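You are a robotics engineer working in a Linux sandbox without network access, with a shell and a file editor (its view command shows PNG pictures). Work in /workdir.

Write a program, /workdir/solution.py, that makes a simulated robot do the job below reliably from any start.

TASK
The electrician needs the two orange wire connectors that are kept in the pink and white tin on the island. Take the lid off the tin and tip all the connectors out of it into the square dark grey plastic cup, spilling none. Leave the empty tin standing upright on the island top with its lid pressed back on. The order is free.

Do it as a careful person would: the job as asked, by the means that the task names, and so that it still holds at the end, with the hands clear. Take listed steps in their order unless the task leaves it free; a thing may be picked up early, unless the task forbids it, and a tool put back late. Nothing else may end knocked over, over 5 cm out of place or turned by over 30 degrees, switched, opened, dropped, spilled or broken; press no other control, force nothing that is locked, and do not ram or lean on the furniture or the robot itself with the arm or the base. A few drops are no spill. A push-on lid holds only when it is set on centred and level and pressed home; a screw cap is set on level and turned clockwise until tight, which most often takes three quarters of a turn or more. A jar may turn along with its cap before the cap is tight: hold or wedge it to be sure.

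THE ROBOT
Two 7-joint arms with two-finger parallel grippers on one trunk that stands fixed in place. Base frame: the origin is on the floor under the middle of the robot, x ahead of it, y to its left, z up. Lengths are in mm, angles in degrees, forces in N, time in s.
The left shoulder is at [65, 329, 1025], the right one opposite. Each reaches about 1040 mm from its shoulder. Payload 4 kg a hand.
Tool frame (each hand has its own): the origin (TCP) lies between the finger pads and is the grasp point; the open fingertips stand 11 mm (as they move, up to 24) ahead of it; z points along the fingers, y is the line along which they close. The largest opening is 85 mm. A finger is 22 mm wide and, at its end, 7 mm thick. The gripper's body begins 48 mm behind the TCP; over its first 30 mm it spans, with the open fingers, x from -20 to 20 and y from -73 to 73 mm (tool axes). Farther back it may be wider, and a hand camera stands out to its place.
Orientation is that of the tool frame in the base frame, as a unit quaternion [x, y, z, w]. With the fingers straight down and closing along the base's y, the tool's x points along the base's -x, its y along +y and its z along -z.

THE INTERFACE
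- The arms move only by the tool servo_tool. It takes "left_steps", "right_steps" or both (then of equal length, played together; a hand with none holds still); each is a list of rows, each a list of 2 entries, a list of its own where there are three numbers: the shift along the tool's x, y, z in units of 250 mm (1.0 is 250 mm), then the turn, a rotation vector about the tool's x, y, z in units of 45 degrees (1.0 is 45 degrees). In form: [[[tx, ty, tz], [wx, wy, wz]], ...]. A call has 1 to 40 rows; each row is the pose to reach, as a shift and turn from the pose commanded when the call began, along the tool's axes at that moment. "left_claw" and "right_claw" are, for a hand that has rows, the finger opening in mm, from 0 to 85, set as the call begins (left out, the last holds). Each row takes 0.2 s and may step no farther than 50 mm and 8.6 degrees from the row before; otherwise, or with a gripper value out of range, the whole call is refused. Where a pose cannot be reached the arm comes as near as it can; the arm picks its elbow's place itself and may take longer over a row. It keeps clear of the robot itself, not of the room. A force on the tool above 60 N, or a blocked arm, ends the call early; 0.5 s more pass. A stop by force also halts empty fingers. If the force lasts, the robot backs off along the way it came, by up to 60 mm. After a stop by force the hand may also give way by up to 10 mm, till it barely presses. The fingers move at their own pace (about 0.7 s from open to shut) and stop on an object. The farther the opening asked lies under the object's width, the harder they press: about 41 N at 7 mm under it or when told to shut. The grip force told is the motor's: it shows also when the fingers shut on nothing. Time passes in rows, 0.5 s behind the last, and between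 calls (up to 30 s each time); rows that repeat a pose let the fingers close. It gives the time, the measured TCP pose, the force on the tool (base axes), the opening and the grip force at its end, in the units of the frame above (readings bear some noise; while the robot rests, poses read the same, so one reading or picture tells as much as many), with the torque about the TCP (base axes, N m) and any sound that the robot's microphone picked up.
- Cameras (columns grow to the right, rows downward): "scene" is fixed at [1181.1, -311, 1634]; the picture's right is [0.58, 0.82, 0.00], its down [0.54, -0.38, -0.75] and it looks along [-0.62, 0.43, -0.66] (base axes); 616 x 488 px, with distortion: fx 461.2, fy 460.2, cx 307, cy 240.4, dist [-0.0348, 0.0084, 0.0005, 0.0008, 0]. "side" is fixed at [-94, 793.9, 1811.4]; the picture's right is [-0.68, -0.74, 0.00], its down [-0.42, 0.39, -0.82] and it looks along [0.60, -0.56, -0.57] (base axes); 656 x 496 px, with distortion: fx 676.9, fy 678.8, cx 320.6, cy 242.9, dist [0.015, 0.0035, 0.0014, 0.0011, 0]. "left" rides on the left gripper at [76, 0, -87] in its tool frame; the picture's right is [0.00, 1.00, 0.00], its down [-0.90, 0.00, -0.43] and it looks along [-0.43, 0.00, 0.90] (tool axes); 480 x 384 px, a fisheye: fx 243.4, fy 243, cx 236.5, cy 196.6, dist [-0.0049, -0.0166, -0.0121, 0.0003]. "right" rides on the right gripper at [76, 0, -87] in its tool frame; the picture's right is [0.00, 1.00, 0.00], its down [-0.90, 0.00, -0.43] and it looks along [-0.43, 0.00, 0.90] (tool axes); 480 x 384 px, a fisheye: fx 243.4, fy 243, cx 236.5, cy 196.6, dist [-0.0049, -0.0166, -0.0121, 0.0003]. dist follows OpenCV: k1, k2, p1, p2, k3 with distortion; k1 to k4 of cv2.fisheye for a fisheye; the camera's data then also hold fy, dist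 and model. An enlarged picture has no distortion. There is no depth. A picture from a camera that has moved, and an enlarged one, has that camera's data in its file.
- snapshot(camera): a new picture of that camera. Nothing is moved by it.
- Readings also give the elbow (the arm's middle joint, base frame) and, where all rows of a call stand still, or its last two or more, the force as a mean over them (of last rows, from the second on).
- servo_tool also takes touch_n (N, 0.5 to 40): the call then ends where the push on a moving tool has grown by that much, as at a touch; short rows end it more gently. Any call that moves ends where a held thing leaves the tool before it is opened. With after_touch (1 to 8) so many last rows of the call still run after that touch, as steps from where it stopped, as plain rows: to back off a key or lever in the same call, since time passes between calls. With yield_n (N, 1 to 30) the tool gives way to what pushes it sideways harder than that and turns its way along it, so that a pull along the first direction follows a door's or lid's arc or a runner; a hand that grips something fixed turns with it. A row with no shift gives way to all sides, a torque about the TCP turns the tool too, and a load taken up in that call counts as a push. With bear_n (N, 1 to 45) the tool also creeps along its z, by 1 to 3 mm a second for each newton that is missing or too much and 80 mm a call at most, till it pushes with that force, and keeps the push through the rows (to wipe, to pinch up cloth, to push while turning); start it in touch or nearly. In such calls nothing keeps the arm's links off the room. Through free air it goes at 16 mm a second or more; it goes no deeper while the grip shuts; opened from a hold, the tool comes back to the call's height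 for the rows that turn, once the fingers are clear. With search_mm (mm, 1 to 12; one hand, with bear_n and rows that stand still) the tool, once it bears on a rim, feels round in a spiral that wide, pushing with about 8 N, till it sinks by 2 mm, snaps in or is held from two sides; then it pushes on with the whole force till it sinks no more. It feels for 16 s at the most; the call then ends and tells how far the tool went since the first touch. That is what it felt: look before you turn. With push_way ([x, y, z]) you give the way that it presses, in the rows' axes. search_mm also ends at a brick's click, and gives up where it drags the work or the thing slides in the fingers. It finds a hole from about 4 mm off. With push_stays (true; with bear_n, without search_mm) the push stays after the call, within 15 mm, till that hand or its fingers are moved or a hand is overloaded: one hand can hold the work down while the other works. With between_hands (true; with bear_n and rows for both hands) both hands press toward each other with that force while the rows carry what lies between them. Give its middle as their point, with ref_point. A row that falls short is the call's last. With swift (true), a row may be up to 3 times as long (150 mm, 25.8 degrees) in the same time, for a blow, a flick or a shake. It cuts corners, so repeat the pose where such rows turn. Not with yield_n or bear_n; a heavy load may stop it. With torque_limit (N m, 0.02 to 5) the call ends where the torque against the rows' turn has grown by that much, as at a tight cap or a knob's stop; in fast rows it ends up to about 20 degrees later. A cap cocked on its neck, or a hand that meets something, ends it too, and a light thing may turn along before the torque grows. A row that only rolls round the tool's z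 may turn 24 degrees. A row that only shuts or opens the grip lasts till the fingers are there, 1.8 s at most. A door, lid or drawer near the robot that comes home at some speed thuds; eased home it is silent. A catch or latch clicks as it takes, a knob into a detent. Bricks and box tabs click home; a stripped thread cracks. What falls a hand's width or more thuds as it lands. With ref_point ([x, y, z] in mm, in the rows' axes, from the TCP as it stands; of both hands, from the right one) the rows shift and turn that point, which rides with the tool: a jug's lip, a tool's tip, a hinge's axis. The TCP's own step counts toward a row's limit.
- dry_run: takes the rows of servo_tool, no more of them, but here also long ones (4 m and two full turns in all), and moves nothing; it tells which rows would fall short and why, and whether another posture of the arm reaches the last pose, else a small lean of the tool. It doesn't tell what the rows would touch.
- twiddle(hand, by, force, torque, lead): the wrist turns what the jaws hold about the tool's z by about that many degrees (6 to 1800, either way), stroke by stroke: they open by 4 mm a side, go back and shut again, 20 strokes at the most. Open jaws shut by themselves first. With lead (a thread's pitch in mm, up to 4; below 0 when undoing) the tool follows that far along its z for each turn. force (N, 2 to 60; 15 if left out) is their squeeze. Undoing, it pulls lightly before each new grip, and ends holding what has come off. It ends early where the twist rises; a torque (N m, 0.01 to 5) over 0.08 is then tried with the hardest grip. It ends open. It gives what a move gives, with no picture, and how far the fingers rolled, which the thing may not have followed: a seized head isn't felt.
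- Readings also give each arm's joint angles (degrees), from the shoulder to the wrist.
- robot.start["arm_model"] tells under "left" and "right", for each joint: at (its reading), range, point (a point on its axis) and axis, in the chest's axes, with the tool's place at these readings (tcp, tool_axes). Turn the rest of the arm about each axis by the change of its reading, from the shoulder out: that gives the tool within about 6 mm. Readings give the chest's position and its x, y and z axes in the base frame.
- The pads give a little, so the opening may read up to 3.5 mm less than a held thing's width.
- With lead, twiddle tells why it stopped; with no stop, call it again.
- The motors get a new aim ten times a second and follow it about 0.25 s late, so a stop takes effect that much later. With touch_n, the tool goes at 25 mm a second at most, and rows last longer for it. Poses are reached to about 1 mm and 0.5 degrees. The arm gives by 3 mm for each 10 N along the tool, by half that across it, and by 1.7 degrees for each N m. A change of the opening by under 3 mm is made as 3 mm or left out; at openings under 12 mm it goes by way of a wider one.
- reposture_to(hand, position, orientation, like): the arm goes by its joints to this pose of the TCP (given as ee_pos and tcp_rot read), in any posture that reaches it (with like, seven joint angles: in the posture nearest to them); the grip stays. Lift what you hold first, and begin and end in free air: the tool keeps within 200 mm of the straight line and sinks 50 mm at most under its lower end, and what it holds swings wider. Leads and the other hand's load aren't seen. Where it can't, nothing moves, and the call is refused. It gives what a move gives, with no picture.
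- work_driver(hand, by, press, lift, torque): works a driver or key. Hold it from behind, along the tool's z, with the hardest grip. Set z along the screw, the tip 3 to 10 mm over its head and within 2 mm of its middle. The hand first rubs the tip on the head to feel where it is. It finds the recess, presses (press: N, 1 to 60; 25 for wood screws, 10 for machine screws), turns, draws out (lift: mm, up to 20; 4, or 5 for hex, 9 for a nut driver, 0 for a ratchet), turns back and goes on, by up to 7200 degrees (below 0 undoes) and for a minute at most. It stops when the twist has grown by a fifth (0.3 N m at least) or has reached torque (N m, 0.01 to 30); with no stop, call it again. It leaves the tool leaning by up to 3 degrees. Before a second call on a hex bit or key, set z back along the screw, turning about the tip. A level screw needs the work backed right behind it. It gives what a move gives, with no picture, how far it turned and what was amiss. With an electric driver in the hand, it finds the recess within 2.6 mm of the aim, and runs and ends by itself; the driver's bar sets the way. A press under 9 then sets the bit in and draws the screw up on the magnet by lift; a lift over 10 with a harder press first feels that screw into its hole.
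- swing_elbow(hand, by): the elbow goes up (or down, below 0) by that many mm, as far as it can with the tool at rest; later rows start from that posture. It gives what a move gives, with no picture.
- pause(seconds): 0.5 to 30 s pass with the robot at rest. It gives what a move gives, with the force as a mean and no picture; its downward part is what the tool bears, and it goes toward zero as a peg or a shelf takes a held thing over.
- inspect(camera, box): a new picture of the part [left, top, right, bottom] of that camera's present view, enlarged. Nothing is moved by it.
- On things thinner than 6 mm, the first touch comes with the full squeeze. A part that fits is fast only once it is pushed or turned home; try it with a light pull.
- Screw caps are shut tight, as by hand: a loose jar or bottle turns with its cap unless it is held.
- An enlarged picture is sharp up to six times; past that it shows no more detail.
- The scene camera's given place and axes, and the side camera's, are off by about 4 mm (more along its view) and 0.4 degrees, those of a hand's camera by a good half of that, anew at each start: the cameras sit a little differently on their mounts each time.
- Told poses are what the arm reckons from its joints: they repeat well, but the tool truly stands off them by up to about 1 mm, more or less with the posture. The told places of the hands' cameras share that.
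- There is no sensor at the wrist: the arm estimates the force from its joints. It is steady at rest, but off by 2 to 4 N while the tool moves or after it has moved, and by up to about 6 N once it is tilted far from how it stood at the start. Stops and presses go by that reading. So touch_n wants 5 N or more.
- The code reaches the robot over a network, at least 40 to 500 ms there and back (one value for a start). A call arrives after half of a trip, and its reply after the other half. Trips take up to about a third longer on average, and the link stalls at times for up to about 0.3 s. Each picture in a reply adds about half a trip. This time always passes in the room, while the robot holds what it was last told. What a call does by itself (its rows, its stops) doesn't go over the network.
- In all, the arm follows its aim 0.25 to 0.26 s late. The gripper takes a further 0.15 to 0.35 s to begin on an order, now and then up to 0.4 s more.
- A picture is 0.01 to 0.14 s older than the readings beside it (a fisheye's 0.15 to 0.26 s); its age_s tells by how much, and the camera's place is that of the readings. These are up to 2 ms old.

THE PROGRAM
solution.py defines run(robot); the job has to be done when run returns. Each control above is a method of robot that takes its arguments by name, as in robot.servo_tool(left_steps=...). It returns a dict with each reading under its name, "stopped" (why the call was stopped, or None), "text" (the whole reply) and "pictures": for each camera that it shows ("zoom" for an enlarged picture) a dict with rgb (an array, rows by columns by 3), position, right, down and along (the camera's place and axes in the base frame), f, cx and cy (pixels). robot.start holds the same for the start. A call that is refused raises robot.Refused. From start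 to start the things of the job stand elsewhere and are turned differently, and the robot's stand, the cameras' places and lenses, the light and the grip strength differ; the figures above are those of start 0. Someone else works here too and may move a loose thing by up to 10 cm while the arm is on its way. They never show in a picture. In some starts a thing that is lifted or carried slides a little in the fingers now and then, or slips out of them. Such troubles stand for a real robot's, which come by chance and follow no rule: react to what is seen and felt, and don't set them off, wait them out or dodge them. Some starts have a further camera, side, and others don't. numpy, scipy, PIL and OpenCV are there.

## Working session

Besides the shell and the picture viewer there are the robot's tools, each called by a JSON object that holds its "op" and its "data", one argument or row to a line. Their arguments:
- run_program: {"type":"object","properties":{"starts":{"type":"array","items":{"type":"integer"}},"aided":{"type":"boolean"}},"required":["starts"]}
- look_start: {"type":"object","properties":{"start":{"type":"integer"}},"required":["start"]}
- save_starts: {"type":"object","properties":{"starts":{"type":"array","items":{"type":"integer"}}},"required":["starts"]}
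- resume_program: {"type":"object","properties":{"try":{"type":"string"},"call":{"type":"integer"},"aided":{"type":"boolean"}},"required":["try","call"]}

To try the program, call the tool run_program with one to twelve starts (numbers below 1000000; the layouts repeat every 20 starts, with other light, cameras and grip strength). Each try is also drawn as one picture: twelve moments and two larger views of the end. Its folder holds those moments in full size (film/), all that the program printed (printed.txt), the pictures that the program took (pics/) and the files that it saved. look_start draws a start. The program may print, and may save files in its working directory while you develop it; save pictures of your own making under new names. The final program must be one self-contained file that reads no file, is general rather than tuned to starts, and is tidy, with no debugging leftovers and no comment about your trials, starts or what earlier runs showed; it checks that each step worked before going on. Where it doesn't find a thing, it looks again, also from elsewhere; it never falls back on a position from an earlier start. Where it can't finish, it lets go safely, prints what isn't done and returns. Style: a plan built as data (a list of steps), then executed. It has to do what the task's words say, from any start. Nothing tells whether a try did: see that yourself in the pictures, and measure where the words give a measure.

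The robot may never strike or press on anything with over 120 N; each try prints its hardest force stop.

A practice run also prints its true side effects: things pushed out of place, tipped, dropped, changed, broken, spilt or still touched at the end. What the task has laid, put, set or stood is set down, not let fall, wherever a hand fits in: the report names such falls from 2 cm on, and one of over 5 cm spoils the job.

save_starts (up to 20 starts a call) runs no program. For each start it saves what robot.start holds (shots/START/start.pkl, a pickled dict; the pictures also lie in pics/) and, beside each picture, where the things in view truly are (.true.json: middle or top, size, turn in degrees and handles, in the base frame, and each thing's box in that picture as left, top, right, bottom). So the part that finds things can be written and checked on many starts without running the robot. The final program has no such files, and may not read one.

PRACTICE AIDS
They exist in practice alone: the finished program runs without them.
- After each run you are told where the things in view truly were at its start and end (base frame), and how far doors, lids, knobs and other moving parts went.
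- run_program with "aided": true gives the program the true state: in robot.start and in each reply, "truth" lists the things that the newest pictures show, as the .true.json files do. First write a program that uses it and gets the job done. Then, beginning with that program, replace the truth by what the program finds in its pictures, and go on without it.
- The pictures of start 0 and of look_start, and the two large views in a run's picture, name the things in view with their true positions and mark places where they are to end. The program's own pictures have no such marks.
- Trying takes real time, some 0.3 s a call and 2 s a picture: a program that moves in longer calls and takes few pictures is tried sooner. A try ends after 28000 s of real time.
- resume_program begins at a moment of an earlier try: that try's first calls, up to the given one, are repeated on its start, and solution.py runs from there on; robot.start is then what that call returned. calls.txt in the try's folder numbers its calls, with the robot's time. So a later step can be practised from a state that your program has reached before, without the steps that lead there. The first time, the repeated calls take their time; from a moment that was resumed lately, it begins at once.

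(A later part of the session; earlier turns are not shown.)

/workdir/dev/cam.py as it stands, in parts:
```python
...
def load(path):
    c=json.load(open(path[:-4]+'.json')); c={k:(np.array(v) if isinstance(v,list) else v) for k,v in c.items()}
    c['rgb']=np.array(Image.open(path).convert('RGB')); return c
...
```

```bash
cd /workdir && cat src/5_job.py dev/stub.py
```

```text
# ---------------------------------------------------------------------------- the job

Pour = namedtuple("Pour", "face dip posture azimuth side height")


class Job:
    """What is known of the things, and the steps that act on them."""

    def __init__(self, robot):
        self.rig = Rig(robot)
        self.eyes = Eyes(self.rig)
        self.worker = self.helper = None
        self.tin = self.lid = self.cup = None
        self.room = self.bare = None
        self.hold_azimuth = self.pour = self.grip = None

    # ------------------------------------------------------------------ getting about

    def things(self, *without):
        sizes = {"tin": (self.tin, LID_WIDTH, TIN_HEIGHT + 3), "lid": (self.lid, LID_WIDTH, LID_HEIGHT),
                 "cup": (self.cup, CUP_WIDTH, CUP_HEIGHT)}
        return [size for name, size in sizes.items() if size[0] is not None and name not in without]

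    def other(self, hand):
        return "left" if hand == "right" else "right"

    def cost(self, hand, track, *without):
        """How awkward and how tight a track of joints is; the things named are left out."""
        if track is None:
            return np.inf
        arm = self.rig.arms[hand]
        return arm.strain(track) + crowding(self.room.gap(arm.balls(track), self.things(*without)))

    def best_posture(self, hand, pose, way_out=(), without=()):
        """Cost, and joints at the end of `way_out`, of the best posture that reaches `pose`."""
        arm = self.rig.arms[hand]
        path = [pose] + subdivide([pose, *way_out], 45, 10)
        options = [(np.inf, None)]
        for q in arm.postures(pose):
            track = arm.follow(path, q)
            if track is not None:
                options.append((self.cost(hand, track, *without), track[-1]))
        return min(options, key=lambda option: option[0])

    def travel(self, hand, pose, q):
        """Bring the empty hand to `pose` in a posture like `q`, over whatever is in the way."""
        rig, arm = self.rig, self.rig.arms[hand]
        here, others = rig.pose(hand), rig.balls(self.other(hand))
        for height in (0, HIGH - 100, HIGH - 50, HIGH, HIGH + 60):
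            rise, fall = ([end] + subdivide([end, end.raised(max(0, height - end.p[2]))], 30, 8)
                          for end in (here, pose))
            first, last = arm.follow(rise, rig.joints(hand)), arm.follow(fall, q)
            if first is None or last is None:
                continue
            count = int(np.degrees(np.abs(last[-1] - first[-1]).max()) / 5) + 4
            across = [arm.forward(between)[0] for between in np.linspace(first[-1], last[-1], count)]
            track = arm.follow(across + fall[::-1], first[-1])
            if track is None or np.abs(track[-1] - last[0]).max() > 0.7:
                continue
            ends = min(self.room.gap(arm.balls([end]), self.things()) for end in (first[-1], last[-1]))
            swept = arm.balls(track[:count])
            if self.room.gap(swept, self.things()) >= 40 and ends >= 40 and ball_gap(swept, others) > 15:
                if not rig.glide(hand, simplified(rise + across + fall[::-1])):
                    if np.abs(rig.joints(hand) - q)[4:].max() < 1.2:
                        return
                break
        self.swing(hand, pose, q)

    def swing(self, hand, pose, q):
        """Go to `pose` by the joints, high above the island."""
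        rig, arm = self.rig, self.rig.arms[hand]
        rig.glide(hand, [self.drawn_up(hand, rig.pose(hand))])
        if rig.pose(hand).p[2] < HIGH - 30:
            raise Trouble(f"the {hand} hand cannot rise clear of the island")
        above = self.drawn_up(hand, pose)
        track = arm.follow(subdivide([pose, above], 30, 8), q)
        rig.reposture(hand, above, q if track is None else track[-1])
        rig.move(hand, [pose.raised(min(60, above.p[2] - pose.p[2])), pose] if above.p[2] > pose.p[2] else [pose])

    def drawn_up(self, hand, pose):
        """`pose` raised to the height for travel and, if need be, drawn in to stay within reach."""
        above = pose.raised(max(0, HIGH - pose.p[2]))
        wrist = above.carry((0, 0, -310)) - self.rig.arms[hand].shoulder
        spare = np.sqrt(max(0.0, 705 ** 2 - wrist[2] ** 2)) - np.hypot(*wrist[:2])
        return above.shifted(min(0.0, spare) * heading(azimuth_of(wrist)))

    def look_down(self, point, short=0.0):
        """Put the worker's camera at `point`, or up to `short` nearer to the shoulder."""
        azimuth = azimuth_of(point - self.rig.arms[self.worker].shoulder)
        options = []
        for back, dip, lift in product(sorted({0.0, short / 2, short}), (78, 62, 48), (0, 50)):
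            pose = eye_over(point - back * heading(azimuth) + lift * UP, azimuth, dip)
            cost, q = self.best_posture(self.worker, pose)
            options.append((cost + (78 - dip) / 15 + back / 30 + lift / 25, pose, q))
            if options[-1][0] < 0.5:
                break
        cost, pose, q = min(options, key=lambda option: option[0])
        if q is None:
            raise Trouble("the place is too far away to look at")
        self.travel(self.worker, pose, q)

    def examine(self, shape, guess):
        """The pose of a thing that stands near `guess`, seen from above; None if it is not there."""
        for _ in range(3):
            self.look_down(guess.p + (shape.height + 210) * UP, short=50)
            found = self.eyes.locate(self.worker, shape, guess, reach=130)
            if found is None or flat_distance(found.p, guess.p) < 30:
                return found
            guess = found
        return guess

    def park(self, hand):
        """Put a hand high and out of the other's way, its camera toward the cup."""
        shoulder = self.rig.arms[hand].shoulder
        sight = azimuth_of(self.cup.p - shoulder)
        aside = np.sign(shoulder[1])
        place = shoulder + 380 * heading(aside * max(aside * sight, -10))
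        place[2] = HIGH + 30
        pose = Pose(place, hand_axes(azimuth_of(self.cup.p - place), 30))
        cost, q = self.best_posture(hand, pose)
        if q is None:
            raise Trouble(f"there is no place to rest the {hand} hand")
        self.travel(hand, pose, q)

    # ------------------------------------------------------------------ steps

    def survey(self):
        """Find the tin and the cup, and map what else stands near them."""
        rig = self.rig
        self.tin, self.cup = self.eyes.spot()
        self.worker, self.helper = sorted(rig.arms, key=lambda hand: sum(
            flat_distance(rig.arms[hand].shoulder, thing.p) for thing in (self.tin, self.cup)))
        self.room = Room(self.tin.p)
        self.park(self.helper)
        middle = (2 * self.tin.p + self.cup.p) / 3 + 400 * UP
        outward = azimuth_of(middle - rig.arms[self.worker].shoulder)
        pictures = []
        for ahead, aside in ((-150, 0), (-50, 130), (80, 100), (0, 0), (80, -100), (-50, -130)):
            self.look_down(middle + ahead * heading(outward) + aside * heading(outward + 90), short=100)
            pictures.append(self.eyes.picture(self.worker))
        self.room = Room(self.tin.p, self.eyes.clutter(pictures, self.tin, self.cup))
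        self.bare = self.eyes.bare_places(pictures, self.tin)
        self.cup = self.examine(CUP, self.cup)
        self.tin = self.examine(SHUT_TIN, self.tin)
        if self.tin is None or self.cup is None:
            raise Trouble("the tin or the cup was not found")

    def steady_tin(self):
        """The helper takes the tin by its waist while the worker watches from above."""
        rig, options = self.rig, []
        for azimuth in self.tin.yaw + 90 * np.arange(4):
            grip = side_grip(self.tin, azimuth, HOLD_DIP)
            before = grip.shifted(-80 * grip.R[:, 2])
            waiting = before.shifted(150 * UP - 70 * heading(azimuth))
            top = lid_grip(self.tin.raised(LID_SEAT), azimuth)
            watch = eye_over(self.tin.p + 325 * UP, azimuth)
            hold_cost, hold_q = self.best_posture(self.helper, grip, [before, waiting], ["tin"])
            top_cost, top_q = self.best_posture(self.worker, top, [top.raised(60), watch], ["tin"])
            if hold_q is not None and top_q is not None:
                apart = ball_gap(rig.arms[self.helper].balls([hold_q]), rig.arms[self.worker].balls([top_q]))
                options.append((hold_cost + top_cost + crowding(apart), azimuth, waiting, hold_q, watch, top_q))
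        if not options:
            raise Trouble("the two hands cannot both reach the tin")
        _, azimuth, waiting, hold_q, watch, top_q = min(options, key=lambda option: option[0])
        self.travel(self.worker, watch, top_q)
        self.travel(self.helper, waiting, hold_q)

        for distance in (80, 0):
            self.tin = self.check_place(SHUT_TIN, self.tin, 20 if distance else 8)
            grip = side_grip(self.tin, nearest_face(self.tin, azimuth), HOLD_DIP)
            rig.move(self.helper, [grip.shifted(-distance * grip.R[:, 2])], step=25, **({} if distance else {"touch_n": 8}))
        self.tin = self.check_place(SHUT_TIN, self.tin, 8)
        rig.jaws(self.helper, TIN_WIDTH - 10)
        if not rig.holds(self.helper, TIN_WIDTH):
            raise Trouble("the helper's fingers did not close on the tin")
        self.hold_azimuth = azimuth

    def check_place(self, shape, expected, tolerance):
        """Measure a thing from where the worker is; it must still stand about where expected."""
        found = self.eyes.locate(self.worker, shape, expected, reach=40)
        if found is None or flat_distance(found.p, expected.p) > tolerance or \
                abs(nearest_face(found, expected.yaw) - expected.yaw) > tolerance:
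            raise Trouble(f"the {shape.name} is not where it was")
        return found

    def grip_lid(self, lid, azimuth):
        """Lower the worker's fingers round the lid, which leaves them little room, and grip it."""
        rig, hand = self.rig, self.worker
        grip = lid_grip(lid, nearest_face(lid, azimuth))
        across, offset = grip.R[:, 1], 0.0
        rig.move(hand, [grip.raised(50)], step=30)
        for _ in range(6):
            aim = grip.shifted(offset * across)
            rig.settle(hand, aim.raised(25))
            unloaded = rig.moment(hand)
            if not rig.feel(hand, aim, force=8) or rig.pose(hand).p[2] < aim.p[2] + 4:
                break
            rig.stay(hand, 3, bear_n=12)
            blocked_side = np.sign((rig.moment(hand) - unloaded) @ np.cross(across, UP))
            offset += 1.5 * blocked_side
        else:
            raise Trouble("the fingers did not go down round the lid")
        rig.jaws(hand, LID_WIDTH - 10)
        if not rig.holds(hand, LID_WIDTH):
            raise Trouble("the fingers did not close on the lid")
        self.grip = rig.pose(hand).inverse @ Pose(lid.p, turning(UP, nearest_face(lid, azimuth)))

    def pull_lid(self):
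        rig, hand = self.rig, self.worker
        self.tin = self.check_place(SHUT_TIN, self.tin, 10)
        self.grip_lid(self.tin.raised(LID_SEAT), self.hold_azimuth)
        start = rig.pose(hand)
        rig.move(hand, [start.raised(25)], step=4)
        rig.move(hand, [start.raised(50)], step=15)
        if not rig.holds(hand, LID_WIDTH):
            raise Trouble("the lid is not in the hand")

    def lay_lid_down(self):
        rig, hand, arm = self.rig, self.worker, self.rig.arms[self.worker]
        here, helper = rig.pose(hand), rig.balls(self.helper)
        options = []
        for place in self.bare:
            if not 135 < flat_distance(place, self.tin.p) < 300 or flat_distance(place, self.cup.p) < 150:
                continue
            down = Pose(place + LID_GRIP_HEIGHT * UP, here.R)
            over = down.raised(here.p[2] - down.p[2])
            track = arm.follow(subdivide([here, over, down], 45, 8), rig.joints(hand))
            if track is not None:
                balls = arm.balls(track[1:])
                balls = balls[balls[:, 2] - balls[:, 3] > ISLAND_TOP + 15]
                tight = min(self.room.gap(balls, self.things("tin")), ball_gap(arm.balls(track[-3:]), helper),
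                            self.room.gap(arm.balls(track[-2:-1]), self.things()))
                options.append((arm.strain(track) + crowding(tight) + flat_distance(place, self.tin.p) / 100, over, down))
        if not options:
            raise Trouble("there is no free place for the lid")
        _, over, down = min(options, key=lambda option: option[0])
        rig.move(hand, [over, down.raised(35)], step=25)
        held = self.eyes.in_hand(hand, LID, self.grip)
        if not rig.feel(hand, down.raised(-5)):
            raise Trouble("the lid did not meet the island")
        self.lid = standing(*down.p[:2], (down @ self.grip).yaw)
        rig.jaws(hand, OPEN)
        rig.move(hand, [rig.pose(hand).raised(30)], step=6)
        rig.move(hand, [over])

    def release_tin(self):
        rig, hand = self.rig, self.helper
        rig.jaws(hand, OPEN)
        here = rig.pose(hand)
        before = here.shifted(-80 * here.R[:, 2])
        rig.move(hand, [before], step=20)
        rig.move(hand, [before.shifted(150 * UP - 70 * heading(azimuth_of(here.R[:, 2])))])
        self.park(hand)

    def pour_path(self, tin, grip, pour):
        """The tin's poses from where it stands to above the cup, and from there to fully tipped."""
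        tipping = [pouring_tin(self.cup, grip, pour.azimuth, pour.side, tilt) for tilt in np.linspace(0, POUR_TILT, 15)]
        lifted = tin.raised(pour.height - tin.p[2])
        return [tin, lifted, tipping[0].raised(pour.height - tipping[0].p[2]), tipping[0]], tipping

    def choose_pour(self):
        hand, arm = self.worker, self.rig.arms[self.worker]
        grips = []
        for face, dip in product(self.tin.yaw + 90 * np.arange(4), (25.0, 33.0)):
            tool = side_grip(self.tin, face, dip)
            for q in arm.postures(tool):
                track = arm.follow(subdivide([tool, tool.raised(1), tool.raised(130)], 45, 8), q)
                if track is not None:
                    grips.append((self.cost(hand, track, "tin") + (dip - 25) / 8, face, dip, track))
        outward = azimuth_of(self.cup.p - arm.shoulder)
        best = (np.inf, None)
        for grip_cost, face, dip, rising in sorted(grips, key=lambda option: option[0]):
            tin = standing(*self.tin.p[:2], face)
            grip = tin.inverse @ side_grip(tin, face, dip)
            for swing, side, height in product((0, -25, 25, -50, 50), (1, -1), (130, 220)):
                cost = grip_cost + abs(swing) / 50 + (height - 130) / 45
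                if cost >= best[0]:
                    continue
                pour = Pour(face, dip, rising[-1], outward + swing, side, ISLAND_TOP + height)
                carrying, tipping = self.pour_path(tin, grip, pour)
                path = subdivide(carrying[1:], 40, 10) + tipping[1:]
                track = arm.follow([pose @ grip for pose in path], rising[-1])
                if track is not None:
                    balls = np.vstack([arm.balls(track), tin_balls(path)])
                    cost += arm.strain(track) + crowding(self.room.gap(balls))
                    cost += crowding(self.room.gap(arm.balls(track), self.things("tin")), 15)
                    best = min(best, (cost, pour), key=lambda option: option[0])
        if best[1] is None:
            raise Trouble("no way to pour is within reach")
        return best[1]

    def take_tin(self):
        rig, hand = self.rig, self.worker
        self.cup = self.examine(CUP, self.cup)
        self.tin = self.examine(OPEN_TIN, self.tin)
        self.pour = self.choose_pour()
        self.travel(hand, side_grip(self.tin, self.pour.face, self.pour.dip).raised(130), self.pour.posture)
        for height, tolerance in ((88, 20), (0, 8)):
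            found = self.check_place(OPEN_TIN, self.tin, tolerance)
            self.tin = standing(*found.p[:2], nearest_face(found, self.pour.face))
            tool = side_grip(self.tin, self.tin.yaw, self.pour.dip)
            rig.settle(hand, tool.raised(88))
        if rig.feel(hand, tool, force=8, step=5):
            raise Trouble("a finger met the tin's rim")
        rig.jaws(hand, TIN_WIDTH - 10)
        if not rig.holds(hand, TIN_WIDTH):
            raise Trouble("the fingers did not close on the tin")
        self.grip = rig.pose(hand).inverse @ self.tin
        self.eyes.in_hand(hand, OPEN_TIN, self.grip)

    def empty_tin(self):
        rig, hand = self.rig, self.worker
        grip = self.grip.inverse
        carrying, tipping = self.pour_path(self.tin, grip, self.pour)
        rig.move(hand, [carrying[1] @ grip], step=15)
        self.eyes.in_hand(hand, OPEN_TIN, self.grip)
        self.eyes.cup_stays(self.cup, self.helper)
        rig.move(hand, [pose @ grip for pose in carrying[2:]], step=25, turn=6)
        rig.move(hand, [pose @ grip for pose in tipping[1:7]], step=25, turn=6)
        self.eyes.in_hand(hand, OPEN_TIN, self.grip)
        self.eyes.cup_stays(self.cup, self.helper)
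        rig.move(hand, [pose @ grip for pose in tipping[7:]], step=15, turn=3)
        rig.stay(hand, 5)
        self.eyes.in_hand(hand, OPEN_TIN, self.grip)
        rig.move(hand, [pose @ grip for pose in tipping[-2::-1] + carrying[-2:0:-1]], step=25, turn=6)

    def stand_tin(self):
        rig, hand = self.rig, self.worker
        self.eyes.in_hand(hand, OPEN_TIN, self.grip)
        tool = self.tin @ self.grip.inverse
        rig.move(hand, [tool.raised(30)], step=20)
        if not rig.feel(hand, tool.raised(-8)):
            raise Trouble("the tin did not meet the island")
        rig.jaws(hand, OPEN)
        rig.move(hand, [rig.pose(hand).raised(130)], step=15)

    def count_connectors(self):
        self.cup = self.examine(CUP, self.cup)
        self.eyes.connectors(self.worker, self.cup)
        self.tin = self.examine(OPEN_TIN, self.tin)

    def take_lid(self):
        rig, hand = self.rig, self.worker
        options = []
        for azimuth in self.lid.yaw + 90 * np.arange(4):
            grip = lid_grip(self.lid, azimuth)
            watch = eye_over(self.lid.p + 300 * UP, azimuth)
            onto = lid_grip(self.tin.raised(LID_SEAT), nearest_face(self.tin, azimuth))
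            cost, q = self.best_posture(hand, grip.raised(35), [grip.raised(180), watch], ["lid"])
            options.append((cost + self.best_posture(hand, onto, [onto.raised(90)], ["tin"])[0], azimuth, watch, q))
        cost, azimuth, watch, q = min(options, key=lambda option: option[0])
        if not np.isfinite(cost):
            raise Trouble("the lid is out of reach")
        self.travel(hand, watch, q)
        self.lid = self.check_place(LID, self.lid, 25)
        grip = lid_grip(self.lid, nearest_face(self.lid, azimuth))
        rig.move(hand, [grip.raised(watch.p[2] - grip.p[2]), grip.raised(60)])
        self.lid = self.check_place(LID, self.lid, 8)
        self.grip_lid(self.lid, azimuth)
        self.eyes.in_hand(hand, LID, self.grip)
        rig.move(hand, [rig.pose(hand).raised(180)], step=15)

    def set_lid_on(self):
        rig, hand = self.rig, self.worker
        azimuth = nearest_face(self.tin, rig.pose(hand).yaw)
        rig.move(hand, [eye_over(self.tin.p + 275 * UP, azimuth)], step=25)
        self.tin = self.check_place(OPEN_TIN, self.tin, 20)
        self.grip = self.eyes.in_hand(hand, LID, self.grip)
        seat = standing(*self.tin.p[:2], nearest_face(self.tin, azimuth)).raised(LID_SEAT)
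        tool = seat @ self.grip.inverse
        rig.move(hand, [tool.raised(rig.pose(hand).p[2] - tool.p[2]), tool.raised(40)], step=25)
        self.grip = self.eyes.in_hand(hand, LID, self.grip)
        tool = seat @ self.grip.inverse
        rig.settle(hand, tool.raised(22))
        rig.feel(hand, tool.raised(-4), step=2)
        rig.jaws(hand, OPEN)
        rig.move(hand, [rig.pose(hand).raised(30)], step=6)
        rig.move(hand, [rig.pose(hand).raised(35)])

    def press_lid(self):
        rig, hand = self.rig, self.worker
        self.tin = self.check_place(SHUT_TIN, self.tin, 15)
        rig.jaws(hand, 25)
        top = Pose(self.tin.p + (LID_SEAT + LID_HEIGHT + 23) * UP, hand_axes(rig.pose(hand).yaw, 90))
        rig.move(hand, [top.raised(20)], step=20)
        rig.feel(hand, top.raised(-8))
        for force in (15, 25, 35):
            rig.stay(hand, 4, bear_n=force)
        rig.move(hand, [top.raised(90)], step=15)
        rig.jaws(hand, OPEN)

    def withdraw(self):
        self.rig.move(self.worker, [self.drawn_up(self.worker, self.rig.pose(self.worker))])


def simplified(path):
    """`path` without the poses that lie too close to the one before them."""
    kept = [path[0]]
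    for pose, following in zip(path[1:], path[2:]):
        distance, angle = kept[-1].gap_to(following)
        if distance > 38 or angle > 7:
            kept.append(pose)
    return kept[1:] + [path[-1]]


import pickle
Shape=namedtuple('Shape','name height')
CUP=Shape('cup',85);SHUT_TIN=Shape('shut tin',116);OPEN_TIN=Shape('open tin',113);LID=Shape('lid',18)
def project(c,P):
    P=np.asarray(P,float); d=P-c['position']
    x,y,z=d@c['right'],d@c['down'],d@c['along']
    k=c.get('dist'); m=c.get('model')
    if m=='fisheye':
        r=np.hypot(x,y); t=np.arctan2(r,z); t2=t*t
        s=t*(1+t2*(k[0]+t2*(k[1]+t2*(k[2]+t2*k[3]))))/np.maximum(r,1e-9); u,v=x*s,y*s
    else: u,v=x/z,y/z
    return np.stack([c['f']*u+c['cx'],c.get('fy',c['f'])*v+c['cy']],-1)
TRUTH={}; CONN=[]; N=[0]
_call=Rig.call
def call(self,control,**a):
    r=_call(self,control,**a)
    t=r.get('truth',[])
    for x in t: TRUTH[x['name']]=x
    if control in('servo_tool','reposture_to'):
        h='left' if ('left_steps' in a or a.get('hand')=='left') else 'right'
        o={k:v for k,v in a.items() if 'steps' not in k and k not in('position','orientation','like','hand')}
        s=' '.join(f"{x['name'][-3:]}{[int(v) for v in x['centre']]}y{x['yaw']:.0f}t{x['tilt']}".replace(' ','') for x in t if x['name'] in('tea tin','lid','parts cup') or 'conn' in x['name'])
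        print(f"  {r['time_s']} {control[:3]} {h[0]} {o or ''} p={r[h+'_ee_pos']} F={r[h+'_ft_force']} M={r[h+'_moment']} w={r[h+'_gripper_width']} q={np.round(r[h+'_joint angles']).astype(int).tolist()} {(r['stopped'] or '')[15:90]} {r.get('heard','')} | {s}".replace(', ',','))
    return r
Rig.call=call
def true_pose(name):
    t=TRUTH[name]; return standing(t['centre'][0],t['centre'][1],t['yaw'],t['foot_top_z'][0])
NAMES={'cup':'parts cup','shut tin':'tea tin','open tin':'tea tin','lid':'lid'}
class Eyes:
    def __init__(s,rig):
        s.rig=rig
        for x in rig.readings['truth']: TRUTH[x['name']]=x
    def save(s,kind,hand,**d):
        N[0]+=1; P=s.rig.pose(hand)
        pickle.dump(dict(kind=kind,hand=hand,tool=(P.p,P.R),opening=s.rig.opening(hand),truth=dict(TRUTH),**d),open(f'rec{N[0]:02d}_{kind}.pkl','wb'))
    def spot(s): return true_pose('tea tin'),true_pose('parts cup')
    def picture(s,hand):
        p=s.rig.snapshot(hand); s.save('survey',hand,pic=p); return p
    def clutter(s,pictures,tin,cup):
        pts=[]
        for n,t in TRUTH.items():
            if n in('glue bottle',): pts+=[(t['centre'][0],t['centre'][1],1075)]+[tuple(standing(*t['centre'][:2],t['yaw']).carry((x,0,130))) for x in(-25,0,25)]
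            if n=='tape measure': pts+=[tuple(standing(*t['centre'][:2],t['yaw']).carry((x,y,78))) for x in(-25,0,25) for y in (-15,15)]
        return pts
    def bare_places(s,pictures,tin):
        I=standing(*TRUTH['island top']['top'][:2],TRUTH['island top']['yaw']-90)
        out=[I.carry((x,y,0)) for x in range(-480,-200,30) for y in range(140,600,30)]
        return [p for p in out if flat_distance(p,TRUTH['glue bottle']['centre'])>110 and flat_distance(p,I.carry((-207,439,0)))>110]
    def locate(s,hand,shape,guess,reach):
        p=s.rig.snapshot(hand); g=true_pose(NAMES[shape.name])
        z=s.rig.enlarge(hand,p,g.carry(np.vstack([rounded_square(70 if shape is CUP else 52,20,h) for h in(0,shape.height)])))
        s.save('locate',hand,pic=p,zoom=z,shape=shape.name,guess=(guess.p,guess.R))
        return standing(*true_pose(NAMES[shape.name]).p[:2],true_pose(NAMES[shape.name]).yaw)
    def in_hand(s,hand,shape,grip):
        p=s.rig.snapshot(hand); T=s.rig.pose(hand)
        s.save('inhand',hand,pic=p,shape=shape.name,grip=(grip.p,grip.R))
        if shape is LID:
            t=TRUTH['lid']; now=T@grip
            return T.inverse@Pose(np.array(t['centre'])-9*UP,now.R)
        t=TRUTH['tea tin']
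        if np.linalg.norm((T@grip).carry((0,0,56.5))-t['centre'])>14: raise Trouble('tin slipped')
        return grip
    def cup_stays(s,cup,helper):
        d={}
        for c in(helper,'scene'):
            p=s.rig.snapshot(c); d[c]=p
            d[c+'z']=s.rig.enlarge(c,p,cup.carry(np.vstack([rounded_square(90,40,h) for h in(0,85)])))
        s.save('watch',helper,pics=d)
    def connectors(s,hand,cup):
        p=s.rig.snapshot(hand); z=s.rig.enlarge(hand,p,cup.carry(rounded_square(45,10,0)))
        s.save('conn',hand,pic=p,zoom=z)
def run(robot):
    job=Job(robot)
    def do(n):
        print('STEP',n); getattr(job,n)()
    for n in 'survey steady_tin pull_lid lay_lid_down release_tin'.split(): do(n)
    for k in range(3):
        try:
            do('take_tin'); print(job.pour); do('empty_tin'); break
        except Trouble as t:
            print('TROUBLE',t); rig=job.rig; h=job.worker
            if rig.holds(h,TIN_WIDTH): rig.feel(h,rig.pose(h).raised(-140),step=5)
            rig.jaws(h,OPEN); rig.move(h,[rig.pose(h).raised(100)])
    for n in 'stand_tin count_connectors'.split(): do(n)
    for k in range(3):
        try:
            do('take_lid')
            if not job.rig.holds(job.worker,LID_WIDTH): raise Trouble('lid lost')
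            break
        except Trouble as t:
            print('TROUBLE',t); job.rig.jaws(job.worker,OPEN); job.rig.move(job.worker,[job.rig.pose(job.worker).raised(100)])
            job.lid=true_pose('lid')
    for n in 'set_lid_on press_lid withdraw'.split(): do(n)
```

View /workdir/start0/pics/000_scene.png

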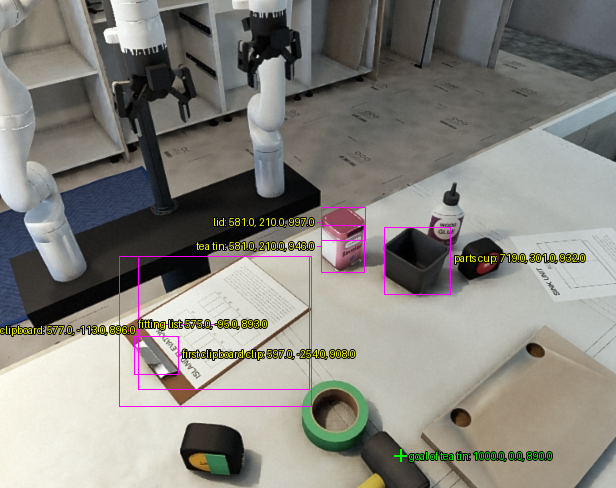

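```bash
cd /workdir && cat runs/007_start23/printed.txt | cut -c1-260; ls runs/007_start23 runs/007_start23/pics; cat dev/cam.py dev/montage.py; cat build.sh; python -c "
import pickle
s=pickle.load(open('shots/3/start.pkl','rb'))
print(s.keys()); print(s['arm_model']['left'])
print({k:(v if k!='rgb' else v.shape) for k,v in s['pictures']['scene'].items()})
"
```

```text
STEP survey
  10.4 ser r  p=[600.5,-303.4,1365.4] F=[-0.5,0.0,-0.7] M=[0.3,0.0,0.0] w=85.2 q=[-27,-4,-4,98,98,-48,-45]   | tin[630,282,946]y90t0 cup[905,295,932]y12t0 lid[630,282,997]y90t0
  12.6 ser r  p=[437.1,-268.9,1230.2] F=[-0.8,1.0,0.1] M=[0.22,0.09,-0.11] w=85.2 q=[-32,-8,3,108,119,-80,-83]   | tin[630,282,946]y90t0 cup[905,295,932]y12t0 lid[630,282,997]y90t0
  19.1 ser l  p=[489.1,281.9,1196.9] F=[-3.1,-0.1,-0.5] M=[-0.07,-0.41,-0.11] w=85.2 q=[34,9,34,71,-6,91,25]   | tin[630,282,946]y90t0 cup[905,295,932]y12t0 lid[630,282,997]y90t0
  20.6 ser l  p=[516.5,301.1,1189.2] F=[-2.2,-0.7,0.4] M=[0.0,-0.33,0.03] w=85.2 q=[31,12,38,70,-9,89,8]   | tin[630,282,946]y90t0 cup[905,295,932]y12t0 lid[630,282,997]y90t0
  22.7 ser l  p=[625.6,412.4,1188.7] F=[-0.9,-1.3,-2.1] M=[0.07,-0.27,-0.01] w=85.2 q=[7,32,38,42,-22,100,11]   | tin[630,282,946]y90t0 cup[905,295,932]y12t0 lid[630,282,997]y90t0
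  25.1 ser l  p=[781.9,378.2,1177.7] F=[1.3,-1.5,-3.1] M=[0.15,-0.17,0.02] w=85.2 q=[4,44,36,25,-31,87,7]   | tin[630,282,946]y90t0 cup[905,295,932]y12t0 lid[630,282,997]y90t0
  27.7 ser l  p=[665.3,290.1,1188.7] F=[-1.6,1.4,-2.7] M=[-0.21,-0.29,-0.05] w=85.2 q=[13,38,35,30,-25,104,8]   | tin[630,282,946]y90t0 cup[905,295,932]y12t0 lid[630,282,997]y90t0
  30.2 ser l  p=[768.4,185.9,1176.9] F=[-1.4,-0.9,-2.5] M=[0.03,-0.38,0.05] w=85.2 q=[19,44,35,25,-29,86,8]   | tin[630,282,946]y90t0 cup[905,295,932]y12t0 lid[630,282,997]y90t0
  32.2 ser l  p=[608.5,176.3,1189.4] F=[-1.0,0.2,-1.9] M=[-0.06,-0.2,-0.01] w=85.2 q=[30,30,34,44,-20,97,10]   | tin[630,282,946]y90t0 cup[905,295,932]y12t0 lid[630,282,997]y90t0
  36.1 ser l  p=[906.3,294.0,1067.8] F=[-0.9,-2.9,-3.0] M=[0.37,-0.45,0.24] w=85.2 q=[12,53,33,38,-34,54,13]   | tin[630,282,946]y90t0 cup[905,295,932]y12t0 lid[630,282,997]y90t0
  41.0 ser l  p=[573.2,288.1,1114.0] F=[-0.9,0.0,-1.0] M=[-0.02,-0.17,-0.03] w=85.2 q=[28,20,36,74,-14,78,12]   | tin[630,282,946]y90t0 cup[905,295,932]y12t0 lid[630,282,997]y90t0
STEP steady_tin
  43.0 ser l  p=[573.8,287.4,1200.2] F=[-1.7,-1.4,-0.9] M=[0.27,-0.34,0.02] w=85.2 q=[24,22,36,55,-15,94,10]   | tin[630,282,946]y90t0 cup[905,295,932]y12t0 lid[630,282,997]y90t0
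  49.5 rep l  p=[563.1,221.2,1200.5] F=[-1.0,-0.6,-0.3] M=[0.1,-0.18,-0.08] w=85.2 q=[13,33,2,32,-1,115,-102]   | tin[630,282,946]y90t0 cup[905,295,932]y12t0 lid[630,282,997]y90t0
  50.5 ser l  p=[584.4,216.3,1194.4] F=[-0.6,1.0,-0.8] M=[-0.16,-0.04,-0.01] w=85.2 q=[12,38,2,25,-1,117,-102]   | tin[630,282,946]y90t0 cup[905,295,932]y12t0 lid[630,282,997]y90t0
Traceback (most recent call last):
  File "solution.py", line 906, in run
    for n in 'survey steady_tin pull_lid lay_lid_down release_tin'.split(): do(n)
                                                                            ~~^^^
  File "solution.py", line 905, in do
    print('STEP',n); getattr(job,n)()
                     ~~~~~~~~~~~~~~^^
  File "solution.py", line 590, in steady_tin
    self.travel(self.worker, watch, top_q)
    ~~~~~~~~~~~^^^^^^^^^^^^^^^^^^^^^^^^^^^
  File "solution.py", line 492, in travel
    self.swing(hand, pose, q)
    ~~~~~~~~~~^^^^^^^^^^^^^^^
  File "solution.py", line 503, in swing
    rig.move(hand, [pose.raised(min(60, above.p[2] - pose.p[2])), pose] if above.p[2] > pose.p[2] else [pose])
    ~~~~~~~~^^^^^^^^^^^^^^^^^^^^^^^^^^^^^^^^^^^^^^^^^^^^^^^^^^^^^^^^^^^^^^^^^^^^^^^^^^^^^^^^^^^^^^^^^^^^^^^^^^
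  File "solution.py", line 289, in move
    raise Trouble(stopped)
<run_path>.Trouble: the left hand fell short by 81 mm and 0 degrees
runs/007_start23:
calls.txt
film
film.png
pics
printed.txt
rec01_survey.pkl
rec02_survey.pkl
rec03_survey.pkl
rec04_survey.pkl
rec05_survey.pkl
rec06_survey.pkl
rec07_locate.pkl
rec08_locate.pkl
solution.py

runs/007_start23/pics:
000_left.json
000_left.png
000_right.json
000_right.png
000_scene.json
000_scene.png
000_side.json
000_side.png
007_left.json
007_left.png
009_left.json
009_left.png
012_left.json
012_left.png
014_left.json
014_left.png
017_left.json
017_left.png
019_left.json
019_left.png
022_left.json
022_left.png
023_zoom.json
023_zoom.png
025_left.json
025_left.png
027_zoom.json
027_zoom.png
import numpy as np, cv2, json
from PIL import Image
def load(path):
    c=json.load(open(path[:-4]+'.json')); c={k:(np.array(v) if isinstance(v,list) else v) for k,v in c.items()}
    c['rgb']=np.array(Image.open(path).convert('RGB')); return c
def project(c,P):
    P=np.asarray(P,float); d=P-c['position']
    x,y,z=d@c['right'],d@c['down'],d@c['along']
    k=c.get('dist'); m=c.get('model')
    if m=='fisheye':
        r=np.hypot(x,y); t=np.arctan2(r,z); t2=t*t
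        s=t*(1+t2*(k[0]+t2*(k[1]+t2*(k[2]+t2*k[3]))))/np.maximum(r,1e-9); u,v=x*s,y*s
    else:
        u,v=x/z,y/z
        if k is not None:
            r2=u*u+v*v; g=1+r2*(k[0]+r2*(k[1]+r2*k[4]))
            u,v=u*g+2*k[2]*u*v+k[3]*(r2+2*u*u), v*g+k[2]*(r2+2*v*v)+2*k[3]*u*v
    return np.stack([c['f']*u+c['cx'],c.get('fy',c['f'])*v+c['cy']],-1)
def ortho(c,ctr,z,half,res=0.25):
    g=np.arange(-half,half,res)
    X,Y=np.meshgrid(ctr[0]+g,ctr[1]+g,indexing='ij')
    uv=project(c,np.stack([X,Y,np.full_like(X,z)],-1)).astype(np.float32)
    return cv2.remap(c['rgb'],uv[...,0],uv[...,1],cv2.INTER_LINEAR)
import sys
from PIL import Image, ImageDraw
def montage(files, out, cols=3, w=None, labels=None):
    ims=[Image.open(f).convert('RGB') if isinstance(f,str) else Image.fromarray(f) for f in files]
    W=w or max(i.width for i in ims)
    ims=[i.resize((W,int(i.height*W/i.width)),Image.LANCZOS) if w else i for i in ims]
    H=max(i.height for i in ims)
    rows=(len(ims)+cols-1)//cols
    M=Image.new('RGB',(W*cols,H*rows))
    for k,i in enumerate(ims):
        M.paste(i,((k%cols)*W,(k//cols)*H))
        t=labels[k] if labels else (files[k] if isinstance(files[k],str) else str(k))
        ImageDraw.Draw(M).text(((k%cols)*W+4,(k//cols)*H+4),str(t)[-50:],fill=(255,255,0))
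    M.save(out)
if __name__=='__main__':
    montage(sys.argv[4:],sys.argv[1],int(sys.argv[2]),int(sys.argv[3]) or None)
dict_keys(['stopped', 'text', 'time_s', 'left_ee_pos', 'left_tcp_rot', 'left_ft_force', 'left_moment', 'left_gripper_width', 'left_finger_force', 'left_joint angles', 'left_elbow', 'right_ee_pos', 'right_tcp_rot', 'right_ft_force', 'right_moment', 'right_gripper_width', 'right_finger_force', 'right_joint angles', 'right_elbow', 'chest position', 'chest axes', 'pictures', 'arm_model'])
{'at': [94.5, -7.97, 58.01, 75.04, 7.06, 109.02, 145.46], 'range': [[-175.0, 175.0], [-126.0, 126.0], [-175.0, 175.0], [2.0, 145.0], [-175.0, 175.0], [-117.0, 117.0], [-175.0, 175.0]], 'point': [[60.0, 330.0, -128.4], [65.4, 329.6, 0.0], [74.0, 358.2, 208.3], [72.5, 382.2, 417.4], [231.3, 265.8, 486.3], [313.8, 209.1, 520.9], [313.6, 208.6, 353.4]], 'axis': [[0.0, 0.0, -1.0], [0.9969, -0.0785, 0.0], [0.0109, 0.1382, 0.9903], [0.5941, 0.7958, -0.1176], [0.7799, -0.534, 0.3266], [0.5654, 0.8248, -0.0015], [-0.0002, -0.0016, -1.0]], 'slides': [False, False, False, False, False, False, False], 'tcp': [313.6, 208.4, 211.4], 'tool_axes': [[-1.0, -0.0019, 0.0002], [-0.0019, 1.0, -0.0016], [-0.0002, -0.0016, -1.0]]}
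{'position': array([ 228.7,  450. , 1805.3]), 'right': array([-0.5134, -0.8581,  0.    ]), 'down': array([-0.6713,  0.4017, -0.6229]), 'along': array([ 0.5345, -0.3198, -0.7823]), 'f': 524.5, 'cx': 307.0, 'cy': 240.4, 'fy': 523.3, 'dist': array([-0.0348,  0.0084,  0.0005,  0.0008,  0.    ]), 'model': 'radial', 'age_s': 0.05, 'rgb': (488, 616, 3)}cat: build.sh: No such file or directory
```

```bash
cd /workdir && cat > dev/t5.py <<'E'
import json,pickle,numpy as np,glob
for s in range(20):
    st=pickle.load(open(f'shots/{s}/start.pkl','rb'))
    T={}
    for f in glob.glob(f'shots/{s}/pics/*.true.json'):
        d=json.load(open(f))
        for x in (d if isinstance(d,list) else d.get('things',[])): T[x['name']]=x
    t=np.array(T['tea tin']['centre']);c=np.array(T['parts cup']['centre'])
    L=np.array([65,329]);R=np.array([65,-329])
    g=T.get('glue bottle',{}).get('centre')
    print(s,t[:2],T['tea tin']['yaw'],'dL %.0f dR %.0f'%(np.hypot(*(t[:2]-L)),np.hypot(*(t[:2]-R))),'cup',c[:2],T['parts cup']['yaw'],'dL %.0f'%np.hypot(*(c[:2]-L)),'tin-cup %.0f'%np.hypot(*(c-t)[:2]),'glue',g, st['pictures']['scene']['position'],st['pictures']['side']['position'])
print(T.keys())
print(T['tea tin'],T['lid'],T['parts cup'],T['island top'])
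E
python dev/t5.py
```

```text
0 [581. 210.] 90.0 dL 530 dR 746 cup [719. 301.] 9.0 dL 655 tin-cup 165 glue None [1181.1 -311.  1634. ] [ -94.   793.9 1811.4]
1 [630. 202.] 90.0 dL 579 dR 775 cup [814. 169.] 46.0 dL 766 tin-cup 187 glue None [ 1.2552e+03 -5.0000e-01  1.7300e+03] [  61.4  823.2 1839.9]
2 [572. 160.] 90.0 dL 534 dR 704 cup [804.  39.] 48.0 dL 794 tin-cup 262 glue None [ 155.2  559.5 1549.4] [1382.3 -690.4 1722.9]
3 [630. 282.] 90.0 dL 567 dR 832 cup [905. 295.] 12.0 dL 841 tin-cup 275 glue None [ 228.7  450.  1805.3] [1475.9  212.3 2024.7]
4 [554. 160.] 90.0 dL 517 dR 692 cup [816. 142.] 107.0 dL 774 tin-cup 263 glue None [1189.2  256.4 1756.2] [ 181.3  551.2 1624.2]
5 [630. 302.] 90.0 dL 566 dR 847 cup [780. 180.] -141.0 dL 730 tin-cup 193 glue None [  13.7  587.6 2053.4] [1433.4  443.9 1263.1]
6 [630. 277.] 90.0 dL 567 dR 829 cup [881. 105.] 22.0 dL 846 tin-cup 304 glue None [1369.7  105.3 1610.6] [ -56.2  804.8 1803.5]
7 [ 573. -277.] 45.0 dL 791 dR 511 cup [ 723. -514.] -8.0 dL 1069 tin-cup 280 glue None [1165.7 -778.2 1743.3] [ 468.7  895.7 1947.9]
8 [579. 210.] 90.0 dL 528 dR 745 cup [742. 154.] -112.0 dL 699 tin-cup 172 glue None [1209.8  265.2 1739.7] [ -78.4  955.9 2237.7]
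9 [593. 160.] 90.0 dL 554 dR 720 cup [840.  34.] -19.0 dL 829 tin-cup 277 glue None [1428.3  515.4 1918.8] [ 145.4  432.6 1690.1]
10 [565. 160.] 90.0 dL 528 dR 699 cup [722. 237.] 46.0 dL 663 tin-cup 175 glue None [ 136.7  529.  1667.3] [1294.  -108.4 1669.4]
11 [630. 111.] 90.0 dL 606 dR 716 cup [797. 223.] 75.0 dL 740 tin-cup 201 glue None [1284.9   34.2 1712.4] [    4.2 -1128.8  1909.3]
12 [630. 109.] 90.0 dL 606 dR 715 cup [884. 121.] -118.0 dL 845 tin-cup 254 glue None [1257.2  197.8 1700.4] [ 131.6 -818.8 1737.5]
13 [682. 210.] 90.0 dL 628 dR 819 cup [855. 270.] -138.0 dL 792 tin-cup 183 glue None [1488.3  -19.3 1985.9] [ 156.6  440.3 1738. ]
14 [630. 110.] 90.0 dL 606 dR 716 cup [818. 194.] 120.0 dL 765 tin-cup 206 glue None [1242.9 -933.4 1426.8] [ 163.8 -588.3 1343. ]
15 [588. 160.] 90.0 dL 550 dR 716 cup [899. 110.] -153.0 dL 862 tin-cup 315 glue None [ -37.5  573.4 1929.5] [1203.7  339.8 1696.6]
16 [630. 226.] 90.0 dL 574 dR 792 cup [781. 249.] -75.0 dL 720 tin-cup 153 glue None [1436.4  519.6 1956.8] [ 157.   500.9 1720.9]
17 [630. 204.] 90.0 dL 579 dR 777 cup [810. 163.] 32.0 dL 763 tin-cup 185 glue None [1304.9 -264.  1598.7] [ 180.5  575.7 1598.8]
18 [580. 160.] 90.0 dL 542 dR 710 cup [864.  71.] 112.0 dL 840 tin-cup 298 glue None [1316.   302.1 1595. ] [ 188.8  559.  1595. ]
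19 [583. 210.] 90.0 dL 531 dR 748 cup [847. 286.] -151.0 dL 783 tin-cup 275 glue None [ 129.7  418.1 1775. ] [1231.7 -171.3 1687.6]
dict_keys(['tea tin', 'parts cup', 'island top', 'lid', 'fitting list', 'clipboard', 'first clipboard clip'])
{'name': 'tea tin', 'centre': [583.0, 210.0, 946.0], 'size': [74.0, 74.0, 113.0], 'yaw': 90.0, 'tilt': 0, 'foot_top_z': [890.0, 1003.0], 'box': [202, 248, 240, 282]} {'name': 'lid', 'centre': [583.0, 210.0, 997.0], 'size': [82.0, 82.0, 18.0], 'yaw': 90.0, 'tilt': 0, 'foot_top_z': [988.0, 1006.0], 'box': [201, 279, 242, 310]} {'name': 'parts cup', 'centre': [847.0, 286.0, 932.0], 'size': [105.0, 100.0, 85.0], 'yaw': -151.0, 'tilt': 0, 'foot_top_z': [890.0, 975.0], 'box': [228, 314, 274, 345]} {'name': 'island top', 'top': [1000.0, 0.0, 890.0], 'size': [2200.0, 920.0], 'yaw': 90.0}
```

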